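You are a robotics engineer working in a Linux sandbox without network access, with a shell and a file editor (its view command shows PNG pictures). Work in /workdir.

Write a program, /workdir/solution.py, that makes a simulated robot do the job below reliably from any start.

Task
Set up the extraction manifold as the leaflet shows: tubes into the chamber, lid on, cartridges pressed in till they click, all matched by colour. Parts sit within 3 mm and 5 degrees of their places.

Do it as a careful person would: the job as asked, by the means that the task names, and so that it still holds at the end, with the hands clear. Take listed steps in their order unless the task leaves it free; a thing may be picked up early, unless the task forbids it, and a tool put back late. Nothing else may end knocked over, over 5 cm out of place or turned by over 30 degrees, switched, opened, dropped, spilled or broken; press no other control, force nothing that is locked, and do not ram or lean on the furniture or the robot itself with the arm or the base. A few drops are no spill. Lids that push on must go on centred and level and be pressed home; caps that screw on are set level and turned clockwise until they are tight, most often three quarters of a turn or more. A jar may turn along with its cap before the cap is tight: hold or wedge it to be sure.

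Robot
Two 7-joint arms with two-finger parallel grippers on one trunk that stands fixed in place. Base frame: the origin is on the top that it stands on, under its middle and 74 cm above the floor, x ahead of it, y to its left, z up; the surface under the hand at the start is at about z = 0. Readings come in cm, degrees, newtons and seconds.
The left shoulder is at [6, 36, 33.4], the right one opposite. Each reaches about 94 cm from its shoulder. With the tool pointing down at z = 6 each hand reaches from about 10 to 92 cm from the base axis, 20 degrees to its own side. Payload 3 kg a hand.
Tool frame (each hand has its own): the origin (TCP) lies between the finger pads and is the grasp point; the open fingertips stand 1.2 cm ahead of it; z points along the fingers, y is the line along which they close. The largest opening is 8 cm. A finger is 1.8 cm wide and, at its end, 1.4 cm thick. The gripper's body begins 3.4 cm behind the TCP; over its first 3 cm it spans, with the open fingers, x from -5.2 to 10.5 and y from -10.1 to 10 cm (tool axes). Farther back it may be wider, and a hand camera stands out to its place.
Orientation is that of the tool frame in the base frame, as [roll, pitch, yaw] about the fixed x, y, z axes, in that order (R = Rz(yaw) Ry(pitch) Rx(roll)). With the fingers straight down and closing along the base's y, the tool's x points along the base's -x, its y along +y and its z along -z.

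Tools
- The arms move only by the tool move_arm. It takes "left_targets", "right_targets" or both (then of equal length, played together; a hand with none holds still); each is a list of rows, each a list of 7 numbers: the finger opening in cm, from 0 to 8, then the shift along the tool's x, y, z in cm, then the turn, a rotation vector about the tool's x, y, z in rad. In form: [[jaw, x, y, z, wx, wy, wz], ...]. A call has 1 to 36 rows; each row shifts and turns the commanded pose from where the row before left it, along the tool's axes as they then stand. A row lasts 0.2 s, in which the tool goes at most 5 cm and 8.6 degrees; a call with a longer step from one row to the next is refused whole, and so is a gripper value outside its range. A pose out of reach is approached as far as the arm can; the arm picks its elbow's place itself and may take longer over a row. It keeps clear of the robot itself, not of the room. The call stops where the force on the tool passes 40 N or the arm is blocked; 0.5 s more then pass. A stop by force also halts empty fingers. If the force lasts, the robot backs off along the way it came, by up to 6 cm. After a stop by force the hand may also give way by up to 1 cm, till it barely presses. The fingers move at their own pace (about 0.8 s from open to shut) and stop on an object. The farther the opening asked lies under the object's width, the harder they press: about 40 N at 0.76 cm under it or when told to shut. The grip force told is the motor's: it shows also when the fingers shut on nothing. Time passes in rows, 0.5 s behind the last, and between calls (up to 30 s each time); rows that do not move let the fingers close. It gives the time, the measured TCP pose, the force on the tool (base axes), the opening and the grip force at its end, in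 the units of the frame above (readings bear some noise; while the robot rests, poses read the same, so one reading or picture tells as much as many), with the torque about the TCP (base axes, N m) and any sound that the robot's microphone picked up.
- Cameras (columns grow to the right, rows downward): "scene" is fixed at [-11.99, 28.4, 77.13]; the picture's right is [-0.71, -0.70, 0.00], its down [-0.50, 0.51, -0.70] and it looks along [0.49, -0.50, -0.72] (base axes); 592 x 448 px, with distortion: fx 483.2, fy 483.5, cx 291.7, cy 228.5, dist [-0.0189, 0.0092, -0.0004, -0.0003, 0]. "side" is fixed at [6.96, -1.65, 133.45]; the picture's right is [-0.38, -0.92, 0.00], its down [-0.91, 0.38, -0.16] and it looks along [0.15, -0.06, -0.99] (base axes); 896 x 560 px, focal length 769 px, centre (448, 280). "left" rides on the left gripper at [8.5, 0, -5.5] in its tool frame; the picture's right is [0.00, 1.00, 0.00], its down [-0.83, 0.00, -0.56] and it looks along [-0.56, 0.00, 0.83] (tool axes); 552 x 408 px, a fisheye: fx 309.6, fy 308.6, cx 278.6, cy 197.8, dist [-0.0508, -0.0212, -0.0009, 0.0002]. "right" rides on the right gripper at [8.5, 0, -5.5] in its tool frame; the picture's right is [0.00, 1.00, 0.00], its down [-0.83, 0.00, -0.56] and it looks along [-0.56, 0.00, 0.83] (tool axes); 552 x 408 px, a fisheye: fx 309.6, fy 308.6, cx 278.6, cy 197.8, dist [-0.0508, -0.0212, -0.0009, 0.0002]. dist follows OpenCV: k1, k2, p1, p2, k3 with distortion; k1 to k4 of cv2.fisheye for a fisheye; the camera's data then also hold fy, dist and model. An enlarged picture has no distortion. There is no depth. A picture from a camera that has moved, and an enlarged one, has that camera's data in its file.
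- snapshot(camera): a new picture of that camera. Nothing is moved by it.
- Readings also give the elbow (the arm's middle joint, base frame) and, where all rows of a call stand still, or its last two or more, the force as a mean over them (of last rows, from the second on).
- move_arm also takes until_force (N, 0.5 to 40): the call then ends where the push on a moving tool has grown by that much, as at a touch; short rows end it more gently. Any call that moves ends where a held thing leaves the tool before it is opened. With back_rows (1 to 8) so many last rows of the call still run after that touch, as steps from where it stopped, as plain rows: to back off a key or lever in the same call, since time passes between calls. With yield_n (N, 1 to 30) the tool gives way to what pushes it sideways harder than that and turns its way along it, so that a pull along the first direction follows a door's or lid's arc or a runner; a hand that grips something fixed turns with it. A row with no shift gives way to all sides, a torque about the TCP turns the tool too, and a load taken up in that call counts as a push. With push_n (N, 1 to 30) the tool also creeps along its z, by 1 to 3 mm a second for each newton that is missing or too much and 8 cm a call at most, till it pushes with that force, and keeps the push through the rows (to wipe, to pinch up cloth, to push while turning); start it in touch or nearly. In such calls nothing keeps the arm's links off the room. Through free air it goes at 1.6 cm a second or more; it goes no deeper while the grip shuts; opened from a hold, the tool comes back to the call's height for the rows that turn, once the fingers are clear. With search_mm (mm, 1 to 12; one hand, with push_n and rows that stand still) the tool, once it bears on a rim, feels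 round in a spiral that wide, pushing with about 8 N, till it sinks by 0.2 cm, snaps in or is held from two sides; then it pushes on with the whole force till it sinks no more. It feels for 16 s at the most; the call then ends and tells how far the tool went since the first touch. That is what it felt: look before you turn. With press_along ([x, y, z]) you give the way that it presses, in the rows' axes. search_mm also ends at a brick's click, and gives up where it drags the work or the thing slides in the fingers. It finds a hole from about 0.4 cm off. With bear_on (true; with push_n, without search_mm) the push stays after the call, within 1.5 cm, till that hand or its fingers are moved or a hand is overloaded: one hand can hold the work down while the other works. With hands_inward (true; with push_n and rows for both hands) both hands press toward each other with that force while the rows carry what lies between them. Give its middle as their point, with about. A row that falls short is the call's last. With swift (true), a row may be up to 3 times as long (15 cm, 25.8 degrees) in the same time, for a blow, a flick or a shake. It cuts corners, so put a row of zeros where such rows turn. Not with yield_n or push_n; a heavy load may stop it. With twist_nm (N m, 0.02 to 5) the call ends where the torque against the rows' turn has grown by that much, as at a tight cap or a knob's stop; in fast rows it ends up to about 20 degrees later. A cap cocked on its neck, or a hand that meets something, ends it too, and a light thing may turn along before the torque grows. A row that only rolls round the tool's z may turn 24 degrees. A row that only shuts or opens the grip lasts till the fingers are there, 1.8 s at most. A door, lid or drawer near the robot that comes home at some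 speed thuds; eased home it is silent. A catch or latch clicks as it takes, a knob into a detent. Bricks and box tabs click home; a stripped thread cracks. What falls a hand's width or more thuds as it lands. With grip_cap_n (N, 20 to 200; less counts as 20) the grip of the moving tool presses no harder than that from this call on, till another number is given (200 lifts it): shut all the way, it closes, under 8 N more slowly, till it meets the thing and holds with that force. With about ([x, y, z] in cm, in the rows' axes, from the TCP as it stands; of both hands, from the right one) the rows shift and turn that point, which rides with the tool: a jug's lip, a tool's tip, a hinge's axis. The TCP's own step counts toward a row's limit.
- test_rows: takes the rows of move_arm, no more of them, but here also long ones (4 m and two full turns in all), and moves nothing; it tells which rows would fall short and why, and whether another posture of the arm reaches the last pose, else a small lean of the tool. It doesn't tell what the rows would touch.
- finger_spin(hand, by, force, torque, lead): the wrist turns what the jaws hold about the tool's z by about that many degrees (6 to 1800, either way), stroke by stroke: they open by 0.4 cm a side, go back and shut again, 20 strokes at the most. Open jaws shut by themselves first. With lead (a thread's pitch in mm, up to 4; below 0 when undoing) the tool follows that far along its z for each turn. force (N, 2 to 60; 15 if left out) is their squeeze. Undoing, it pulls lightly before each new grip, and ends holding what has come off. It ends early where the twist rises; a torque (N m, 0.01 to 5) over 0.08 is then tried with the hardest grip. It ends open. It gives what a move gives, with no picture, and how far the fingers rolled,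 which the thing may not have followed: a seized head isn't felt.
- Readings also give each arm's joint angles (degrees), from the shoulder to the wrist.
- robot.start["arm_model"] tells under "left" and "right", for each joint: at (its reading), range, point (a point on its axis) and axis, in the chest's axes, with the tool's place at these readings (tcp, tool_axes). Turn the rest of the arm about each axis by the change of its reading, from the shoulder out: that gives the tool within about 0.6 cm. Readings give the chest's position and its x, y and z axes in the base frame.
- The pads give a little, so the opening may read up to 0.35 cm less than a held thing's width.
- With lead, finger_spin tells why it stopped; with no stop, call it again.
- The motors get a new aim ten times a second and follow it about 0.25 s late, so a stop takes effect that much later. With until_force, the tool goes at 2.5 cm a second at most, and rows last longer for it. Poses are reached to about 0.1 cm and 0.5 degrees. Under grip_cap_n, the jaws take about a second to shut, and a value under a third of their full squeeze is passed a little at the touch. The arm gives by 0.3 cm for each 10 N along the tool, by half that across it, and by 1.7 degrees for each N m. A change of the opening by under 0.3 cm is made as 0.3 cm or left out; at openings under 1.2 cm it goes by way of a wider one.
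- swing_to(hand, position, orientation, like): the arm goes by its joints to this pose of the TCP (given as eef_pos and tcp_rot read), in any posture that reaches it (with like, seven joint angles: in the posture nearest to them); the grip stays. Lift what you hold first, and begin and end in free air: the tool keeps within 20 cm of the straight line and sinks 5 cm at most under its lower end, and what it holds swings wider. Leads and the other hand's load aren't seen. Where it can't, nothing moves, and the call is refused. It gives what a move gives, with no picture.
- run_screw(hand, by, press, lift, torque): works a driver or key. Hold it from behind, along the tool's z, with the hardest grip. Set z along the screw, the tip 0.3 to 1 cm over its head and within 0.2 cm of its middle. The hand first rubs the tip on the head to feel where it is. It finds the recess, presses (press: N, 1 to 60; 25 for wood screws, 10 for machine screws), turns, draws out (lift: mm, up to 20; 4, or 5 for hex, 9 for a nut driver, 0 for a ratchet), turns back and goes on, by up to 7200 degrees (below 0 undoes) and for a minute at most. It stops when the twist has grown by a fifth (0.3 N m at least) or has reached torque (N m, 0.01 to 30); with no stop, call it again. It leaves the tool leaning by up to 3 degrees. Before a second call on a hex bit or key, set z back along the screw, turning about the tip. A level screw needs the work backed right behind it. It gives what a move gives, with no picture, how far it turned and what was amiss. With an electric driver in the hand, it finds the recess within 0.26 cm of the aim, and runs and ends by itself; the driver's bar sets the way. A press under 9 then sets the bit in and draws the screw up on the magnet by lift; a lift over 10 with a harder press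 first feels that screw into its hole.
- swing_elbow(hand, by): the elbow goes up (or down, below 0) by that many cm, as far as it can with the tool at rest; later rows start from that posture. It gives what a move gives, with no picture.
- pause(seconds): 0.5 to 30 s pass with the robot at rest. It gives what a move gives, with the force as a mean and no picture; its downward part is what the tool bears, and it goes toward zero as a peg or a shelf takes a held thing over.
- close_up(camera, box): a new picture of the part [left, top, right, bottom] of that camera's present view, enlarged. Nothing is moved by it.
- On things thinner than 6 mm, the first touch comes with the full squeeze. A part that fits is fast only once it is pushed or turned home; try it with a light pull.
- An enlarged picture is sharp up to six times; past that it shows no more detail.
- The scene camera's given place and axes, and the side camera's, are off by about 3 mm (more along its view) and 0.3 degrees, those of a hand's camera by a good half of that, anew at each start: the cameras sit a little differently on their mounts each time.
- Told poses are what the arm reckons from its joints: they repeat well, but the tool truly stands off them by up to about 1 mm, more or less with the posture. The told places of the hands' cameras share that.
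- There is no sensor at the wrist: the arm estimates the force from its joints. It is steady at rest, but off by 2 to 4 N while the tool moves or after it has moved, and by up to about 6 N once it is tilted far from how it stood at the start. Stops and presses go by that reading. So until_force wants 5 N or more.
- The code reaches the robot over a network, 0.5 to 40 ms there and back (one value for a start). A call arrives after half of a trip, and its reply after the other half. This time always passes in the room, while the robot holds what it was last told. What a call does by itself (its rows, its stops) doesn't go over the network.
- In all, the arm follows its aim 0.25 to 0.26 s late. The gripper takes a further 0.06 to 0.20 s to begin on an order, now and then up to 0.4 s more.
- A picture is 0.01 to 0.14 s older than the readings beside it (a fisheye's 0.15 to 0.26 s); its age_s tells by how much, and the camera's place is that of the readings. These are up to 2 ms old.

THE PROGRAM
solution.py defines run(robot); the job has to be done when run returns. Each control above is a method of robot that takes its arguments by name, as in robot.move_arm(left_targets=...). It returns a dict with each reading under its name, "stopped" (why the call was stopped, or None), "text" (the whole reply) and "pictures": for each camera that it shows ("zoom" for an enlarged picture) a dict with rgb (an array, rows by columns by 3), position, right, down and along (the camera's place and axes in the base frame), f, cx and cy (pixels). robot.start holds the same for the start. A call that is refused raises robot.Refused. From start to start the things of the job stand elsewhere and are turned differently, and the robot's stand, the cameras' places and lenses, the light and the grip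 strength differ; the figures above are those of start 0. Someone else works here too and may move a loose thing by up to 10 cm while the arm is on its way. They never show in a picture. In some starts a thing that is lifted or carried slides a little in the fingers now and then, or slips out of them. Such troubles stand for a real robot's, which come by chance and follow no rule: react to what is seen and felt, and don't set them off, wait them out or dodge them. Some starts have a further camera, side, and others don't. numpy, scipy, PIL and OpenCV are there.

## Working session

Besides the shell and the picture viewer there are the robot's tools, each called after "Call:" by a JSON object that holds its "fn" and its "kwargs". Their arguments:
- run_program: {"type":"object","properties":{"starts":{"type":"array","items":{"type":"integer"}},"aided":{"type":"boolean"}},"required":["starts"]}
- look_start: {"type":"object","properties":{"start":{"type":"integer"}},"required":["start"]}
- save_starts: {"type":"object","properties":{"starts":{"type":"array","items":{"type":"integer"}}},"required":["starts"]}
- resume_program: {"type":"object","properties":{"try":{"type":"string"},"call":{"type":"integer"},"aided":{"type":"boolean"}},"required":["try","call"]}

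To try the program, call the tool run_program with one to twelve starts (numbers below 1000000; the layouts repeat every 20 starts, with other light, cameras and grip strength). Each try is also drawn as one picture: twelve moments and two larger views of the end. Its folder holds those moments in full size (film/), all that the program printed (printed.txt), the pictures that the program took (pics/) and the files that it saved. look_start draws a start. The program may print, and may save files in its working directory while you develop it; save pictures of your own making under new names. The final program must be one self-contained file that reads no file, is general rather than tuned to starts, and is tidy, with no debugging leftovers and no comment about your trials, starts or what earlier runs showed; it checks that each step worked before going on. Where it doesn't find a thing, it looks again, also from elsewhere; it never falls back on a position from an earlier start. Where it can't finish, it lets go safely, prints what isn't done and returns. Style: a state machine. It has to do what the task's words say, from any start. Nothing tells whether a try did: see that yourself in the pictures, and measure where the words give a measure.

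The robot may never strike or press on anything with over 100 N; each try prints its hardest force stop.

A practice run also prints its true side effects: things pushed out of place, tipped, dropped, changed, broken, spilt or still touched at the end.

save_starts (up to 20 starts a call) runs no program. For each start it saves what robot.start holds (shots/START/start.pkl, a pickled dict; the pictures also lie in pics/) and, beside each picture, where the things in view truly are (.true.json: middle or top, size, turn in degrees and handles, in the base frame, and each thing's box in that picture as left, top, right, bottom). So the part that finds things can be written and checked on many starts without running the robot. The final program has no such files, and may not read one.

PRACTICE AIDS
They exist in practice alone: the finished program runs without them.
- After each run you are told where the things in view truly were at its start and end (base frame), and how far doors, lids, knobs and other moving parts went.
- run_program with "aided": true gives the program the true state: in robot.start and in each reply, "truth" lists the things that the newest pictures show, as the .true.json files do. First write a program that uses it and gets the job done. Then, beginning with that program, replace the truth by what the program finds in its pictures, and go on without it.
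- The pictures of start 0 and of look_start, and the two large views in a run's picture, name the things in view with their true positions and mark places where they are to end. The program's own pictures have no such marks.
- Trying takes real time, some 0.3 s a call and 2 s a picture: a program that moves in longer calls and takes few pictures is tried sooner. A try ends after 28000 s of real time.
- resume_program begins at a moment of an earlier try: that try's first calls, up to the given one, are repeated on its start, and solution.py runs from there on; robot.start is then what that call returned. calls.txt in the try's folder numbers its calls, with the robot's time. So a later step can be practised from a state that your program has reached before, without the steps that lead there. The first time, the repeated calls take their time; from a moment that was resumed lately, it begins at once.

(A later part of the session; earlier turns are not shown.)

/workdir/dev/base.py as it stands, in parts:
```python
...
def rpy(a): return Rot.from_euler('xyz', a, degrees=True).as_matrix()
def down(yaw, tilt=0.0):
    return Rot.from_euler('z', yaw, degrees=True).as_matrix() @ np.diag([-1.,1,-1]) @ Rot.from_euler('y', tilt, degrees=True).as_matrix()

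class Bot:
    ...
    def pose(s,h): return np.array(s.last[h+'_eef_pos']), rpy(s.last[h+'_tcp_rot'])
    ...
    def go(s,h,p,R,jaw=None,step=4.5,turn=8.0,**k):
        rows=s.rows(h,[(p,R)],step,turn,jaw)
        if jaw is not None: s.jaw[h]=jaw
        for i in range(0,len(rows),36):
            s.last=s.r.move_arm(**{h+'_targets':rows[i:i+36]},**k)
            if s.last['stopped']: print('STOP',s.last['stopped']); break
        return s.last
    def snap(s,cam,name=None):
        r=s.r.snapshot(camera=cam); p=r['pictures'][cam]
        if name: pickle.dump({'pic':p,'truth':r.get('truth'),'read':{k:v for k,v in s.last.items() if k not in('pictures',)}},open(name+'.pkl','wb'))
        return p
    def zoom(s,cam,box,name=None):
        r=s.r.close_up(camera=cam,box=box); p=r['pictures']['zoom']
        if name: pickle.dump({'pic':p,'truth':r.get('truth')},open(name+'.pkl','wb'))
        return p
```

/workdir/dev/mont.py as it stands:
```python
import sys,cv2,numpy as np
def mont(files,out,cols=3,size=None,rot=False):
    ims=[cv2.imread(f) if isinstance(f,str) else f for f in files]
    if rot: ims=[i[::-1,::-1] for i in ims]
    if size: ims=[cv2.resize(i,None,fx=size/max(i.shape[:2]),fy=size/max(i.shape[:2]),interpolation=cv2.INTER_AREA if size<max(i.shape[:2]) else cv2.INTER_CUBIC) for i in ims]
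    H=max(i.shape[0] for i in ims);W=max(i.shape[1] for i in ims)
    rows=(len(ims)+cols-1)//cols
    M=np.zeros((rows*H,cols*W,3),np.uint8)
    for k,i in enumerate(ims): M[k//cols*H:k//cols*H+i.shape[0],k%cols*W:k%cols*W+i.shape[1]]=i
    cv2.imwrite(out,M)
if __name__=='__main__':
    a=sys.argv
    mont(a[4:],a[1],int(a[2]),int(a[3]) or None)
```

```bash
cd /workdir; grep TEST runs/003_start0/printed.txt | cut -c1-230; ls runs/003_start0/pics | grep png; cd runs/003_start0/pics; python3 ../../../dev/mont.py /tmp/a.png 2 800 $(ls *side.png | tail -2)
```

```text
TEST [(22.6, -30, 15)] {'stopped': None, 'text': "right hand would fall short: row 1 (row 1: the arm would meet the robot's body; short by 8.4 cm and 0.0 degrees; another posture of the arm reaches the last pose)", 'right hand wou
TEST [(22.6, -30, 15)] {'stopped': None, 'text': "right hand would fall short: row 1 (row 1: the arm would meet the robot's body; short by 8.4 cm and 43.0 degrees; another posture of the arm reaches the last pose)", 'right hand wo
TEST [(22.6, -20, 15)] {'stopped': None, 'text': 'right hand would fall short: row 1 (row 1: joint 2, 4 at its end (1 is at the shoulder); short by 4.5 cm and 0.0 degrees; another posture of the arm reaches the last pose)', 'right
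TEST [(22.6, -20, 15)] {'stopped': None, 'text': 'right hand would fall short: row 1 (row 1: joint 2, 4 at its end (1 is at the shoulder); short by 4.4 cm and 21.0 degrees; another posture of the arm reaches the last pose)', 'righ
TEST [(28, -36, 15)] {'stopped': None, 'text': "right hand would fall short: row 1 (row 1: the arm would meet the robot's body; short by 5.9 cm and 0.0 degrees; another posture of the arm reaches the last pose)", 'right hand would
TEST [(28, -36, 15)] {'stopped': None, 'text': "right hand would fall short: row 1 (row 1: the arm would meet the robot's body; short by 5.9 cm and 33.0 degrees; another posture of the arm reaches the last pose)", 'right hand woul
TEST [(30, -45, 15)] {'stopped': None, 'text': "right hand would fall short: row 1 (row 1: the arm would meet the robot's body; short by 5.5 cm and 0.0 degrees; another posture of the arm reaches the last pose)", 'right hand would
TEST [(30, -45, 15)] {'stopped': None, 'text': "right hand would fall short: row 1 (row 1: the arm would meet the robot's body; short by 5.5 cm and 21.0 degrees; another posture of the arm reaches the last pose)", 'right hand woul
TEST [(28, -27, 15)] {'stopped': None, 'text': "right hand would fall short: row 1 (row 1: the arm would meet the robot's body; short by 2.4 cm and 0.0 degrees; another posture of the arm reaches the last pose)", 'right hand would
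TEST [(28, -27, 15)] {'stopped': None, 'text': "right hand would fall short: row 1 (row 1: the arm would meet the robot's body; short by 2.4 cm and 17.0 degrees; another posture of the arm reaches the last pose)", 'right hand woul
TEST [(27, 40, 15)] {'stopped': None, 'text': 'every row is in reach', 'every row is in reach': ''}
TEST [(27, 40, 15)] {'stopped': None, 'text': 'every row is in reach', 'every row is in reach': ''}
000_left.png
000_right.png
000_scene.png
000_side.png
017_side.png
019_side.png
021_side.png
023_side.png
025_side.png
028_side.png
```

View /tmp/a.png

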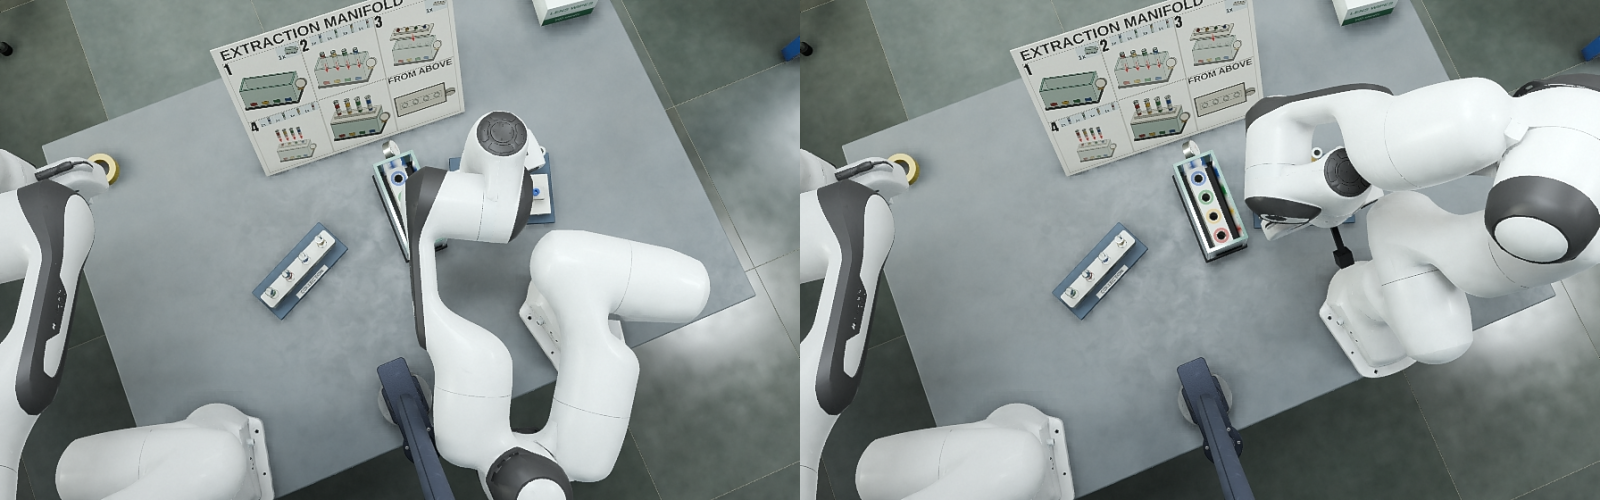

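```bash
cd /workdir; cat >> dev/base.py <<'E'

def _R(ax,a):
    a=np.radians(np.asarray(a,float));c,s=np.cos(a),np.sin(a);M=np.zeros(a.shape+(3,3))
    i,j,k={'x':(0,1,2),'y':(1,2,0),'z':(2,0,1)}[ax]
    M[...,i,i]=1;M[...,j,j]=c;M[...,k,k]=c;M[...,j,k]=-s;M[...,k,j]=s
    return M
Rx=lambda a:_R('x',a);Ry=lambda a:_R('y',a);Rz=lambda a:_R('z',a)
UP=np.array([8.25,0,31.6]);FORE=np.array([-8.25,0,38.4]);HAND=np.array([-8.8,0,20.7])
RNG=np.array([[-164.0, 164.0], [-99.0, 99.0], [-164.0, 164.0], [6.0, 174.0], [-164.0, 164.0], [-33.0, 179.0], [-209.0, 119.0]])
def sh(h): return np.array([6,36. if h=='left' else -36.,33.4])
def sg(h): return np.array([-1,1,-1,1,-1,1,-1.]) if h=='left' else np.ones(7)
def fk(h,q):
    q=np.asarray(q)*sg(h)
    R3=Rz(q[...,0])@Ry(q[...,1])@Rz(q[...,2]);E=sh(h)+R3@UP;R4=R3@Ry(q[...,3]);W=E+R4@FORE
    R6=R4@Rz(q[...,4])@Ry(q[...,5]);return W+R6@HAND,R6@Rz(q[...,6]),E,W
def ik(h,p,R,step=2.0):
    q7=np.arange(-209,119.1,step)*sg(h)[6]
    R6=R@Rz(-q7);v=np.asarray(p)-R6@HAND-sh(h)
    a,b=np.linalg.norm(UP),np.linalg.norm(FORE)
    c=((v**2).sum(1)-a*a-b*b)/(2*a*b);ok=np.abs(c)<1
    q4=np.degrees(np.arctan2(8.25,31.6)+np.arctan2(8.25,38.4)+np.arccos(np.clip(c,-1,1)))
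    v4=Ry(-q4)@UP+FORE;v6=np.einsum('nji,nj->ni',R6,v)
    s5=-v6[:,1]/v4[:,0];ok&=np.abs(s5)<1;out=[]
    b5=np.degrees(np.arcsin(np.clip(s5,-1,1)))
    for q5 in (b5,(360-b5)%360-180):
        q6=np.degrees(np.arctan2(v4[:,0]*np.cos(np.radians(q5)),v4[:,2])-np.arctan2(v6[:,0],v6[:,2]));q6=(q6+107)%360-107
        R3=R6@Ry(-q6)@Rz(-q5)@Ry(-q4)
        for s in(1,-1):
            q2=s*np.degrees(np.arccos(np.clip(R3[:,2,2],-1,1)))
            q1=np.degrees(np.arctan2(s*R3[:,1,2],s*R3[:,0,2]));q3=np.degrees(np.arctan2(s*R3[:,2,1],-s*R3[:,2,0]))
            out.append((np.stack([q1,q2,q3,q4,q5,q6,q7],1)*sg(h))[ok])
    q=np.vstack(out)
    return q[((q>RNG[:,0])&(q<RNG[:,1])).all(1)]
def margin(q): return np.minimum(q-RNG[:,0],RNG[:,1]-q).min(-1)
def best(h,p,R):
    q=ik(h,p,R,0.5)
    if not len(q): return None
    c=np.abs(q[:,2])*.5+np.abs(q[:,4])*.3+np.maximum(0,20-margin(q))*8
    return q[np.argmin(c)]
def swing(b,h,p,R):
    q=best(h,p,R)
    try:
        b.last=b.r.swing_to(hand=h,position=[float(x) for x in p],orientation=[float(x) for x in Rot.from_matrix(R).as_euler('xyz',degrees=True)],**({} if q is None else {'like':[float(x) for x in q]}))
        print('swing',h,np.round(p,1),None if q is None else np.round(q),b.last[h+'_joint angles'],b.last['stopped'],b.last['clock']);return True
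    except b.r.Refused as e:
        print('refused',h,np.round(p,1),q,e);return False
CAM=np.array([8.5,0,-5.5])
def project(pic,X):
    X=np.asarray(X,float)-pic['position'];x,y,z=X@pic['right'],X@pic['down'],X@pic['along']
    if pic.get('model')=='fisheye':
        r=np.hypot(x,y)+1e-12;t=np.arctan2(r,z);k=pic['dist'];d=t*(1+k[0]*t**2+k[1]*t**4+k[2]*t**6+k[3]*t**8)/r
        return np.stack([pic['cx']+pic['f']*x*d,pic['cy']+pic['fy']*y*d],-1)
    return np.stack([pic['cx']+pic['f']*x/z,pic['cy']+pic.get('fy',pic['f'])*y/z],-1)
def zoom_at(b,cam,X,rad,name=None):
    p,R=b.pose(cam);m=b.r.start['pictures'][cam];R0=rpy(b.r.start[cam+'_tcp_rot']);T=R@R0.T
    pic=dict(m,position=p+T@(m['position']-np.array(b.r.start[cam+'_eef_pos'])),right=T@m['right'],down=T@m['down'],along=T@m['along'])
    u=project(pic,X);r=m['f']*rad/np.linalg.norm(np.array(X)-pic['position'])
    box=[int(max(0,u[0]-r)),int(max(0,u[1]-r)),int(min(552,u[0]+r)),int(min(408,u[1]+r))]
    return b.zoom(cam,box,name)
def aim(X,dist,yaw,tilt,off=0):
    R=down(yaw,tilt);a=R@Ry(off)@np.array([-0.562,0,0.827])
    return np.array(X)-dist*a-R@CAM,R
E
cat > /tmp/t.py <<'E'
import sys;sys.path.insert(0,'dev')
from base import *
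np.set_printoptions(precision=1,suppress=True,linewidth=150)
st=pickle.load(open('shots/0/start.pkl','rb'))
for h in('left','right'):
    p,R,E,W=fk(h,st['arm_model'][h]['at']);print(p,st[h+'_eef_pos'],E,st[h+'_elbow'],best(h,p,R))
for r in (18,20,22,24,26,28,30,32):
    row=[]
    for z in (1,7,12,17,22,27,32):
        q=np.vstack([ik('right',(6+r,-36,z),down(y)) for y in(0,180)])
        m=np.minimum(q-RNG[:,0],RNG[:,1]-q)[:,:6].min(1) if len(q) else [0]
        row.append(np.max(m))
        if z in(7,17) and len(q): print('   ',r,z,q[np.argmax(m)],fk('right',q[np.argmax(m)])[2])
    print(r,np.array(row))
E
python3 /tmp/t.py
```

```text
[48.4 -2.4 32.6] [48.44, -2.41, 32.66] [14.  29.  64.3] [14.0, 29.0, 64.3] [ 44.1   4.5  -2.  113.8   0.2  61.7  42. ]
[ 41.  -38.1  35.7] [40.98, -38.15, 35.72] [ -6.4 -35.2  63.6] [-6.4, -35.17, 63.6] [ -3.5 -36.9  -0.  149.6   0.1  67.3  -3.5]
    18 7 [ -30.8    6.9   41.3  165.1  154.9  -10.8 -145. ] [ 17.3 -36.4  64. ]
    18 17 [ 143.1   18.5 -150.8  164.5 -163.4  -32.9 -203. ] [  5.9 -30.9  65.7]
18 [11.4  8.9  8.1  0.1  0.   0.   3.6]
    20 7 [ -31.     9.2   41.7  162.1  150.8  -12.6 -141. ] [ 18.4 -37.   63.6]
20 [14.4 11.9  9.5  0.   0.   0.   5.7]
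    22 7 [-31.   11.5  41.5 159.  148.1 -14.5  41. ] [ 19.4 -37.7  63.1]
22 [17.3 15.   8.6  0.   0.   2.4  8.1]
    24 7 [ -30.3   13.8   40.2  155.5  147.   -16.4 -139. ] [ 20.5 -38.3  62.6]
24 [20.3 16.6  7.7  0.   0.5  5.  10.4]
    26 7 [ -28.7   16.    37.6  151.7  147.6  -18.3 -141. ] [ 21.6 -38.8  62. ]
    26 17 [121.7  97.1 -99.9 172.7  81.1  98.3 -51. ] [-3.7 -4.9 30.9]
26 [23.3 14.7  6.6  1.3  3.9  7.7 12.8]
    28 7 [ -25.8   17.9   33.6  147.5  150.1  -19.9 -145. ] [ 22.6 -38.9  61.4]
    28 17 [ 118.6   88.4 -100.9  169.4   79.    90.5  -51. ] [-2.  -4.4 35.8]
28 [22.8 13.1  5.5  4.6  7.  10.6 15.4]
    30 7 [ -22.9   19.8   29.8  143.3  152.8  -21.6 -149. ] [ 23.6 -39.   60.7]
    30 17 [ 115.3   82.7 -100.9  166.1   77.7   85.5  -51. ] [ 0.  -4.4 39. ]
30 [19.8 11.2  7.3  7.9 10.2 13.5 18.1]
    32 7 [103.3  60.2 -79.1 161.3  89.7  58.5 -55. ] [ 7.4 -6.7 47.7]
    32 17 [ 111.8   79.  -100.2  162.7   77.    82.5  -51. ] [ 2.1 -4.4 40.9]
32 [17.9 12.7 10.7 11.3 13.4 16.5 20.9]
```

```bash
cd /workdir; cat dev/base.py > solution.py; cat >> solution.py <<'E'
def show(r,h): print('  ->',r['stopped'],r[h+'_eef_pos'],r[h+'_tcp_rot'],r[h+'_joint angles'],r[h+'_elbow'],r['clock'],[l for l in r['text'].split('\n') if not l.startswith(('left_','right_','chest','clock'))])
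def run(robot):
    b=Bot(robot)
    X=np.array([30,12,30.])
    b.go('left',[45,5,38],down(0))
    swing(b,'left',X,down(-90))
    for name,yaw in (('fa',-90),('fb',0),('fc',90)):
        swing(b,'left',X,down(yaw))
        p,R=aim(X+[0,0,2],30,90,-56)
        swing(b,'right',p,R)
        b.snap('right',name+'_full')
        zoom_at(b,'right',X+[0,0,3],13,name+'_wide')
        for jaw in (8,1.6):
            b.go('left',X,down(yaw),jaw=jaw); b.last=robot.pause(seconds=1.0)
            b.snap('right',name+'_%d_full'%jaw)
            zoom_at(b,'right',X+[0,0,1.5],7 if jaw>3 else 4,name+'_%d'%jaw)
        b.go('left',X,down(yaw),jaw=8)
    # handover
    H=np.array([30,0,25.])
    RL=down(90,45); RR=down(-90,45)
    print(RL[:,2],RR[:,2])
    pl=H+RL[:,2]*0
    pr=H+RL[:,2]*2.8
    swing(b,'right',pr-RR[:,2]*8,RR); swing(b,'left',pl-RL[:,2]*8,RL)
    show(b.go('right',pr,RR,jaw=1.6),'right')
    for d in (4,2,1,0,-0.5):
        show(b.go('left',pl-d*RL[:,2],RL,jaw=4,step=1),'left')
    b.snap('left','ho_l');b.snap('right','ho_r');b.zoom('scene',[100,50,350,250])
E
```

```text
(no output)
```

Call:
{"fn": "run_program", "kwargs": {"starts": [0]}}

```text
start 0: the program ran to its end; ended at 48 s after 52 calls; force stops 0; side effects: none; picture: runs/004_start0/film.png
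truly, at the start (base frame, cm): manifold chamber middle [34.9, -14.6, 4.8], turned -1.0 degrees; collection tube middle [27.5, 15.6, 4.6], turned -65.0 degrees; collection tube middle [29.4, 11.6, 4.6], turned -65.0 degrees; collection tube middle [31.2, 7.6, 4.6], turned -65.0 degrees; collection tube middle [33.1, 3.7, 4.6], turned -65.0 degrees; manifold lid middle [28.7, -32.7, 2.6], turned -109.0 degrees; extraction cartridge middle [37.2, -28.7, 4.7], turned -109.0 degrees; extraction cartridge middle [35.8, -32.8, 4.7], turned -109.0 degrees; extraction cartridge middle [34.4, -37.0, 4.7], turned -109.0 degrees; extraction cartridge middle [33.0, -41.1, 4.7], turned -109.0 degrees; manifold leaflet middle [58.9, -12.5, 13.3], turned -93.0 degrees; cartridge holder middle [30.2, -33.2, 1.0], turned -109.0 degrees; collection tube holder middle [30.3, 9.6, 1.7], turned -65.0 degrees
truly, at the end (base frame, cm): manifold chamber middle [34.9, -14.6, 4.8], turned -1.0 degrees; collection tube middle [27.5, 15.6, 4.6], turned -65.0 degrees; collection tube middle [29.4, 11.6, 4.6], turned -65.0 degrees; collection tube middle [31.2, 7.6, 4.6], turned -65.0 degrees; collection tube middle [33.1, 3.7, 4.6], turned -65.0 degrees; manifold lid middle [28.7, -32.7, 2.6], turned -109.0 degrees; extraction cartridge middle [37.2, -28.7, 4.7], turned -109.0 degrees; extraction cartridge middle [35.8, -32.8, 4.7], turned -109.0 degrees; extraction cartridge middle [34.4, -37.0, 4.7], turned -109.0 degrees; extraction cartridge middle [33.0, -41.1, 4.7], turned -109.0 degrees; collection tube holder middle [30.3, 9.6, 1.7], turned -65.0 degrees; manifold leaflet middle [58.9, -12.5, 13.3], turned -93.0 degrees; cartridge holder middle [30.2, -33.2, 1.0], turned -109.0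 degrees
swing left [30. 12. 30.] [ 45. -36.   0. 158.   0.  58. -45.] [45.3, -36.2, -0.3, 157.8, -0.3, 58.2, -45.1] None 4.0
swing left [30. 12. 30.] [ 45. -36.   0. 158.   0.  58. -45.] [45.3, -36.1, -0.3, 157.7, -0.2, 58.2, -44.9] None 4.7
swing right [30.  -8.7 35.9] [  34.  -50.    1.  169.   70.   47. -100.] [34.7, -49.7, 0.7, 168.8, 69.9, 46.6, -99.9] None 7.7
swing left [30. 12. 30.] [ 45. -36.   0. 158.   0.  58.  45.] [43.9, -36.0, 1.3, 157.7, 0.6, 58.3, 44.4] None 17.1
swing right [30.  -8.7 35.9] [  34.  -50.    1.  169.   70.   47. -100.] [34.7, -49.7, 0.6, 168.8, 69.8, 46.7, -99.9] None 17.8
swing left [30. 12. 30.] [-14. -60.  53. 154.  45.  77.  97.] [-12.7, -58.6, 52.1, 154.2, 43.9, 76.0, 98.0] None 26.8
swing right [30.  -8.7 35.9] [  34.  -50.    1.  169.   70.   47. -100.] [34.7, -49.7, 0.6, 168.8, 69.8, 46.7, -99.9] None 27.5
[-1.57009246e-16 -7.07106781e-01 -7.07106781e-01] [-1.57009246e-16  7.07106781e-01 -7.07106781e-01]
swing right [30.  -7.6 28.7] [ 43. -38.   1. 169.  68.  34.  80.] [42.6, -38.2, 1.4, 169.1, 67.8, 34.3, 80.1] None 39.0
swing left [30.   5.7 30.7] [ 47. -38.   0. 167.  65.  32.  86.] [45.4, -37.6, 1.4, 166.4, 65.4, 33.0, 85.1] None 41.3
  -> None [29.96, -2.0, 22.97] [180.0, -44.9, 90.0] [50.9, -18.7, 2.9, 160.9, 92.5, 25.5, 60.4] [4.22, -37.62, 66.01] 42.8 ["right joints allow a turn about the tool's z of: [50.0, -260.0]"]
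  -> None [29.94, 2.89, 27.83] [179.6, -45.1, -89.3] [50.2, -28.6, 2.0, 163.4, 77.0, 27.3, 76.8] [0.71, 41.89, 65.1] 44.1 ["left joints allow a turn about the tool's z of: [360.0, -40.0]"]
  -> None [30.04, 1.41, 26.41] [-179.4, -45.0, -90.5] [52.1, -23.7, 2.3, 161.0, 83.2, 25.1, 70.9] [2.59, 39.89, 65.61] 45.2 ["left joints allow a turn about the tool's z of: [280.0, -40.0]"]
  -> None [29.95, 0.71, 25.67] [179.6, -45.0, -89.8] [52.7, -21.4, 2.5, 159.9, 85.6, 25.0, 69.2] [3.4, 38.78, 65.8] 46.0 ["left joints allow a turn about the tool's z of: [280.0, -50.0]"]
  -> None [30.15, 0.08, 25.33] [-179.6, -45.8, -90.3] [53.1, -19.7, 2.6, 158.7, 89.2, 24.4, 65.7] [4.01, 38.1, 65.88] 46.7 ["left joints allow a turn about the tool's z of: [270.0, -50.0]"]
  -> None [30.07, -0.17, 25.02] [179.6, -46.0, -89.6] [53.2, -18.8, 2.6, 158.3, 90.6, 24.6, 64.9] [4.3, 37.69, 65.99] 47.4 ["left joints allow a turn about the tool's z of: [270.0, -50.0]"]
```

```bash
cd /workdir; cat > dev/grid.py <<'E'
import sys;sys.path.insert(0,'/workdir/dev')
from base import *
from mont import mont
def load(f): return pickle.load(open(f,'rb'))
def ortho(pic,O,ex,ey,xr,yr,s=60,grid=1.0):
    """resample the picture on the plane O + a ex + b ey"""
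    a=np.arange(xr[0],xr[1],1/s);b=np.arange(yr[0],yr[1],1/s)
    A,B=np.meshgrid(a,b);X=np.array(O)+A[...,None]*np.array(ex)+B[...,None]*np.array(ey)
    u=project(pic,X).astype(np.float32)-0.5
    im=cv2.remap(pic['rgb'][:,:,::-1].copy(),u[...,0],u[...,1],cv2.INTER_CUBIC)
    o=im.copy()
    for g in np.arange(np.ceil(xr[0]),xr[1],grid):
        x=int((g-xr[0])*s);cv2.line(o,(x,0),(x,im.shape[0]),(0,0,255),1);cv2.putText(im,'%g'%g,(x+2,12),0,.4,(0,0,255));cv2.putText(o,'%g'%g,(x+2,12),0,.4,(0,0,255))
    for g in np.arange(np.ceil(yr[0]),yr[1],grid):
        y=int((g-yr[0])*s);cv2.line(o,(0,y),(im.shape[1],y),(0,0,255),1);cv2.putText(im,'%g'%g,(2,y-2),0,.4,(0,0,255));cv2.putText(o,'%g'%g,(2,y-2),0,.4,(0,0,255))
    return cv2.addWeighted(im,.65,o,.35,0)
E
cat > /tmp/t.py <<'E'
import sys;sys.path.insert(0,'dev')
from grid import *
D='runs/004_start0/'
ims=[]
for n,ax,xr,yr,s in (('fa_wide',0,(-12,12),(-17,3),25),('fb_wide',1,(-12,12),(-17,3),25),('fc_8',1,(-7,7),(-8,3),42),('fa_8',1,(-7,7),(-7,3),42),('fa_1',1,(-4,4),(-5,2),70),('fb_1',0,(-4,4),(-5,2),70)):
    d=load(D+n+'.pkl');r=load(D+n[:2]+'_8_full.pkl')['read'];p=np.array(r['left_eef_pos']);R=rpy(r['left_tcp_rot'])
    ax=0 if n[1]=='b' else 1
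    ims.append(ortho(d['pic'],p,R[:,ax],R[:,2],xr,yr,s))
mont(ims,'/tmp/a.png',3)
E
python3 /tmp/t.py; cd runs/004_start0/pics;  python3 ../../../dev/mont.py /tmp/b.png 3 0 $(ls *.png | tail -3)
```

```text
(no output)
```

View /tmp/a.png

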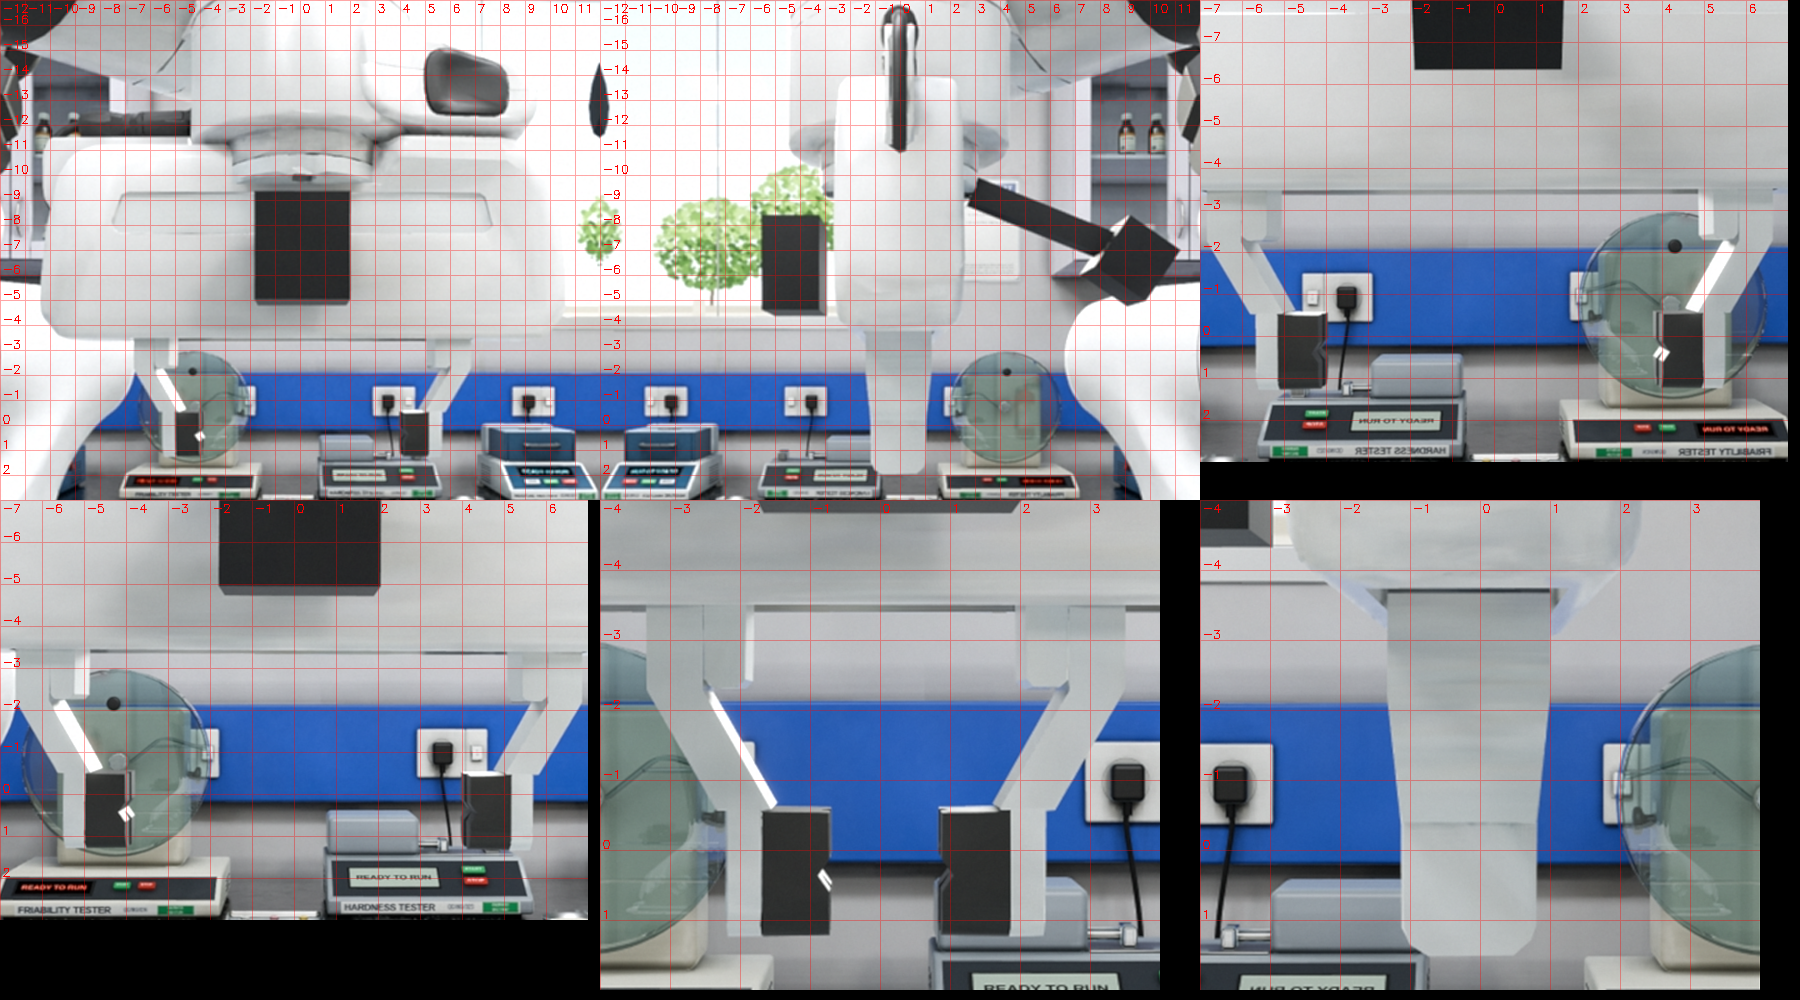

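View /tmp/b.png

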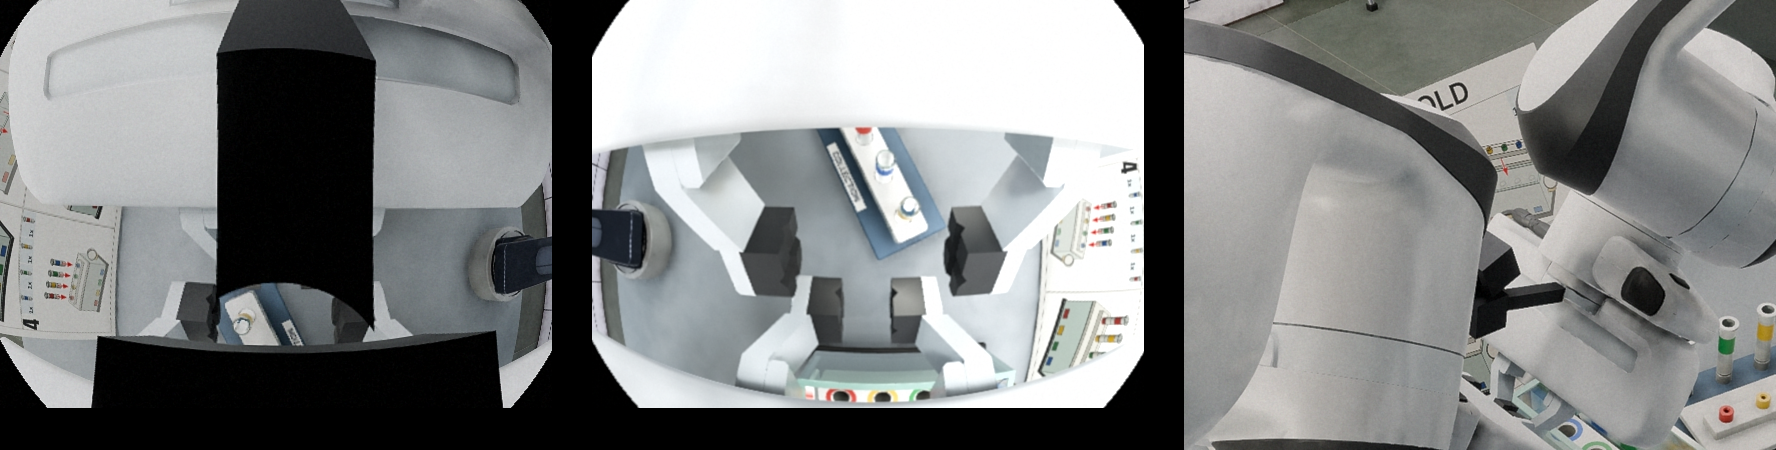

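```bash
cd /workdir; cat dev/base.py > solution.py; cat >> solution.py <<'E'
def show(r,h): print('  ->',r['stopped'],r[h+'_eef_pos'],r[h+'_tcp_rot'],r[h+'_ft_force'],r[h+'_grip_width'],r[h+'_finger_force'],r['clock'],[l for l in r['text'].split('\n') if not l.startswith(('left_','right_','chest','clock')) and 'joints allow' not in l])
def run(robot):
    b=Bot(robot)
    b.go('left',[45,5,38],down(0)); b.go('left',[40,30,35],down(0))
    C=np.array([33,-14.6,6.])
    k=0
    for yaw,tilt,dist in ((0,30,24),(90,30,24),(90,0,24),(60,-10,24),(135,20,24)):
        p,R=aim(C,dist,yaw,tilt)
        if swing(b,'right',p,R):
            b.snap('right','cr%d_full'%k); zoom_at(b,'right',C,11.5,'cr%d'%k); k+=1
    swing(b,'right',[20,-70,40],down(-70))
    k=0
    for yaw,tilt,dist in ((0,30,24),(-90,30,24),(-90,0,24),(-90,-20,26),(-150,20,24)):
        p,R=aim(C,dist,yaw,tilt)
        if swing(b,'left',p,R):
            b.snap('left','cl%d_full'%k); zoom_at(b,'left',C,11.5,'cl%d'%k); k+=1
    L=np.array([30.5,-33.3,3.]);k=0
    for yaw,tilt,dist in ((-19,30,20),(-19,-10,20),(-109,20,20),(-109,-15,22)):
        p,R=aim(L,dist,yaw,tilt)
        if swing(b,'left',p,R):
            b.snap('left','ll%d_full'%k); zoom_at(b,'left',L,11,'ll%d'%k); zoom_at(b,'left',L+[3,2,1],5,'llz%d'%k); k+=1
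    swing(b,'left',[30,10,30],down(0))
    swing(b,'left',[30,60,40],down(40))
    swing(b,'right',[35,-10,30],down(40))
    T=np.array([30.3,9.6,4.]);k=0
    for yaw,tilt,dist in ((25,30,20),(25,-10,20),(115,10,20)):
        p,R=aim(T,dist,yaw,tilt)
        if swing(b,'right',p,R):
            b.snap('right','tr%d_full'%k); zoom_at(b,'right',T,10.5,'tr%d'%k); k+=1
    # tube
    R=down(115)
    swing(b,'right',[31.2,7.6,16],R)
    show(b.go('right',[31.2,7.6,7.3],R,jaw=3.5,step=2),'right')
    b.snap('right','tube_pre')
    show(b.go('right',[31.2,7.6,7.3],R,jaw=0,grip_cap_n=25),'right')
    show(b.go('right',[31.2,7.6,16],R,step=2),'right')
    b.snap('right','tube_held'); zoom_at(b,'right',[31.2,7.6,13],5,'tube_heldz')
    X=np.array([31,5,30.])
    swing(b,'right',X,down(0))
    p,R=aim(X-[0,0,2.5],22,-90,-56)
    swing(b,'left',p,R); b.snap('left','tube_side_full'); zoom_at(b,'left',X-[0,0,2.5],4.5,'tube_side')
    swing(b,'right',X,down(90)); b.snap('left','tube_side2_full'); zoom_at(b,'left',X-[0,0,2.5],4.5,'tube_side2')
E
```

```text
(no output)
```

Call:
{"fn": "run_program", "kwargs": {"starts": [0], "aided": true}}

```text
start 0: the program ran to its end; ended at 72 s after 66 calls; force stops 0; side effects: none; picture: runs/005_start0/film.png
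truly, at the start (base frame, cm): manifold chamber middle [34.9, -14.6, 4.8], turned -1.0 degrees; collection tube middle [27.5, 15.6, 4.6], turned -65.0 degrees; collection tube middle [29.4, 11.6, 4.6], turned -65.0 degrees; collection tube middle [31.2, 7.6, 4.6], turned -65.0 degrees; collection tube middle [33.1, 3.7, 4.6], turned -65.0 degrees; manifold lid middle [28.7, -32.7, 2.6], turned -109.0 degrees; extraction cartridge middle [37.2, -28.7, 4.7], turned -109.0 degrees; extraction cartridge middle [35.8, -32.8, 4.7], turned -109.0 degrees; extraction cartridge middle [34.4, -37.0, 4.7], turned -109.0 degrees; extraction cartridge middle [33.0, -41.1, 4.7], turned -109.0 degrees; manifold leaflet middle [58.9, -12.5, 13.3], turned -93.0 degrees; cartridge holder middle [30.2, -33.2, 1.0], turned -109.0 degrees; collection tube holder middle [30.3, 9.6, 1.7], turned -65.0 degrees
truly, at the end (base frame, cm): manifold chamber middle [34.9, -14.6, 4.8], turned -1.0 degrees; collection tube middle [27.4, 15.5, 4.6], turned -65.0 degrees; collection tube middle [29.3, 11.5, 4.6], turned -65.0 degrees; collection tube middle [31.1, 7.6, 4.6], turned -63.0 degrees; collection tube middle [33.0, 3.6, 4.6], turned -65.0 degrees; manifold lid middle [28.7, -32.7, 2.6], turned -109.0 degrees; extraction cartridge middle [37.2, -28.7, 4.7], turned -109.0 degrees; extraction cartridge middle [35.8, -32.8, 4.7], turned -109.0 degrees; extraction cartridge middle [34.4, -37.0, 4.7], turned -109.0 degrees; extraction cartridge middle [33.0, -41.1, 4.7], turned -109.0 degrees; collection tube holder middle [30.2, 9.5, 1.7], turned -65.0 degrees; manifold leaflet middle [58.9, -12.5, 13.3], turned -93.0 degrees
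3.  -3.4 18.9] [ 58.  -2.  -1. 150.  36.  19. -66.] [51.7, -2.1, 5.0, 149.7, 36.3, 19.0, -66.4] None 35.3
swing left [ 32.8 -14.7  21.2] [ 67.  14.   0. 118. -25.  52. -66.] [66.7, 14.5, 0.2, 118.4, -25.5, 52.6, -66.5] None 37.5
refused left [ 33.5 -34.3  13.9] None it found no way there; nothing moved
refused left [ 26.1 -31.8  13.4] [ 74.66654067  38.51855609   0.09508103  93.98480401 -12.35471335
  42.4951037   64.5       ] it found no way there; nothing moved
refused left [ 30.1 -34.4  14.3] [ 74.74442516  68.84987261  -1.31423379  34.52269842 -10.07714585
  93.170405   -34.        ] it found no way there; nothing moved
swing left [ 32.8 -26.7  14.3] [ 65.  32.   1. 105.  18.  33. -58.] [63.4, 32.2, 2.5, 105.3, 16.5, 32.9, -56.8] None 39.4
swing left [30 10 30] [ 48. -33.  -0. 155.  -0.  57.  48.] [45.8, -33.1, 1.3, 155.6, 1.0, 57.3, 46.4] None 42.7
swing left [30 60 40] [-45. -40.   0. 145.  -0.  75.  -5.] [-45.7, -40.0, 0.5, 145.3, 0.3, 74.8, -5.5] None 46.0
swing right [ 35 -10  30] [ 42. -26.  -0. 150.  -0.  56.   2.] [41.0, -25.7, 1.0, 149.9, 0.2, 55.8, 1.6] None 49.8
swing right [33.2 10.9 14.9] [ 54.  27.   1. 107.  15.  73.  22.] [51.6, 27.5, 3.9, 106.6, 13.4, 72.8, 23.5] None 52.0
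swing right [26.1  7.6 14.4] [ 64.   6.   1. 146. -18.  21.  56.] [66.4, 6.1, -1.4, 145.8, -18.2, 21.3, 56.4] None 54.0
swing right [30.6  8.9 15.3] [ 64.  13.  -1. 130. -11.  44. -44.] [58.5, 12.7, 4.5, 130.1, -12.9, 44.2, -42.4] None 57.2
swing right [31.2  7.6 16. ] [ 60.   8.   0. 137.  -0.  35. -55.] [53.5, 8.5, 6.2, 136.6, -1.2, 35.0, -54.3] None 58.2
  -> None [31.2, 7.63, 7.34] [-179.9, -0.2, -65.0] [1.0, -1.7, 0.9] 3.55 0.0 59.8 []
  -> None [31.2, 7.62, 7.26] [-180.0, 0.1, -65.0] [0.0, -0.5, 1.3] 1.6 24.4 61.0 []
STOP stopped in row 4 (right hand): the held thing left the tool; the commanded pose is now the measured one
  -> stopped in row 4 (right hand): the held thing left the tool; the commanded pose is now the measured one [31.14, 7.57, 13.59] [179.9, -0.2, -65.0] [0.2, -1.9, 0.6] 0.0 24.4 62.5 ['stopped in row 4 (right hand): the held thing left the tool; the commanded pose is now the measured one']
swing right [31.  5. 30.] [ 58.  -9.   1. 134.   0.  55.  58.] [55.2, -9.5, 3.3, 134.5, 0.7, 54.8, 57.9] None 66.0
swing left [31.  17.7 31.4] [  10.  -52.    0.  174.   64.   65. -114.] [7.4, -51.7, 2.7, 173.9, 66.1, 66.7, -114.5] None 69.2
swing right [31.  5. 30.] [ 58.  -9.   1. 134.   0.  55. -32.] [59.9, -9.4, -1.3, 134.2, 0.0, 55.2, -31.5] None 72.2
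```

```bash
cd /workdir; head -12 runs/005_start0/printed.txt | cut -c1-200; cat > /tmp/t.py <<'E'
import sys;sys.path.insert(0,'dev')
from grid import *
D='runs/005_start0/'
ims=[load(D+n+'.pkl')['pic']['rgb'][::-1,::-1,::-1] for n in ['cr0','cr2','cr3','cl1','cl3','ll0','llz0','tr1','tube_pre']]
mont(ims,'/tmp/a.png',3)
E
python3 /tmp/t.py
```

```text
swing right [ 35.9 -14.6  20.9] [ 29.  -5.  -0. 142.  15.  70.  20.] [27.8, -4.5, 1.2, 141.7, 14.9, 70.4, 20.5] None 5.5
swing right [ 33.  -11.7  20.9] [ 50.  -7.   0. 145. -20.  67. -28.] [47.3, -7.1, 3.2, 145.1, -19.7, 67.3, -27.8] None 7.4
swing right [ 33.  -19.6  20.3] [ 32. -29.  -0. 169.  -0.  40. -58.] [31.9, -29.6, -0.9, 169.2, -0.2, 40.2, -58.8] None 8.9
swing right [ 29.3 -21.   19.3] [  88.  -17.  -51.  152.  162.  -31. -188.] [91.2, -18.8, -53.2, 152.4, 158.3, -31.4, -184.0] None 13.4
swing right [ 32.8 -14.4  21.2] [125. -82. -71. 157. -81. 106. -34.] [122.5, -75.6, -70.9, 156.7, -78.2, 100.4, -34.9] None 19.8
swing right [ 20 -70  40] [-67. -35.  -0. 142.  -0.  73.   2.] [-65.4, -34.5, -1.9, 141.6, -1.1, 73.0, 3.6] None 25.9
swing left [ 35.9 -14.6  20.9] [ 52.  25.   1. 102.  24.  74.  42.] [50.6, 25.1, 2.1, 101.8, 23.6, 73.9, 41.7] None 29.2
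swing left [ 33.  -17.5  20.9] [ 68.  33.  -1.  87. -11.  88. -20.] [66.0, 33.4, 1.3, 86.9, -12.0, 88.0, -19.4] None 31.4
swing left [33.  -9.6 20.3] [ 58.   7.   1. 130.  -0.  43. -30.] [56.1, 7.1, 3.2, 130.2, -0.8, 42.8, -29.9] None 33.4
swing left [33.  -3.4 18.9] [ 58.  -2.  -1. 150.  36.  19. -66.] [51.7, -2.1, 5.0, 149.7, 36.3, 19.0, -66.4] None 35.3
swing left [ 32.8 -14.7  21.2] [ 67.  14.   0. 118. -25.  52. -66.] [66.7, 14.5, 0.2, 118.4, -25.5, 52.6, -66.5] None 37.5
refused left [ 33.5 -34.3  13.9] None it found no way there; nothing moved
```

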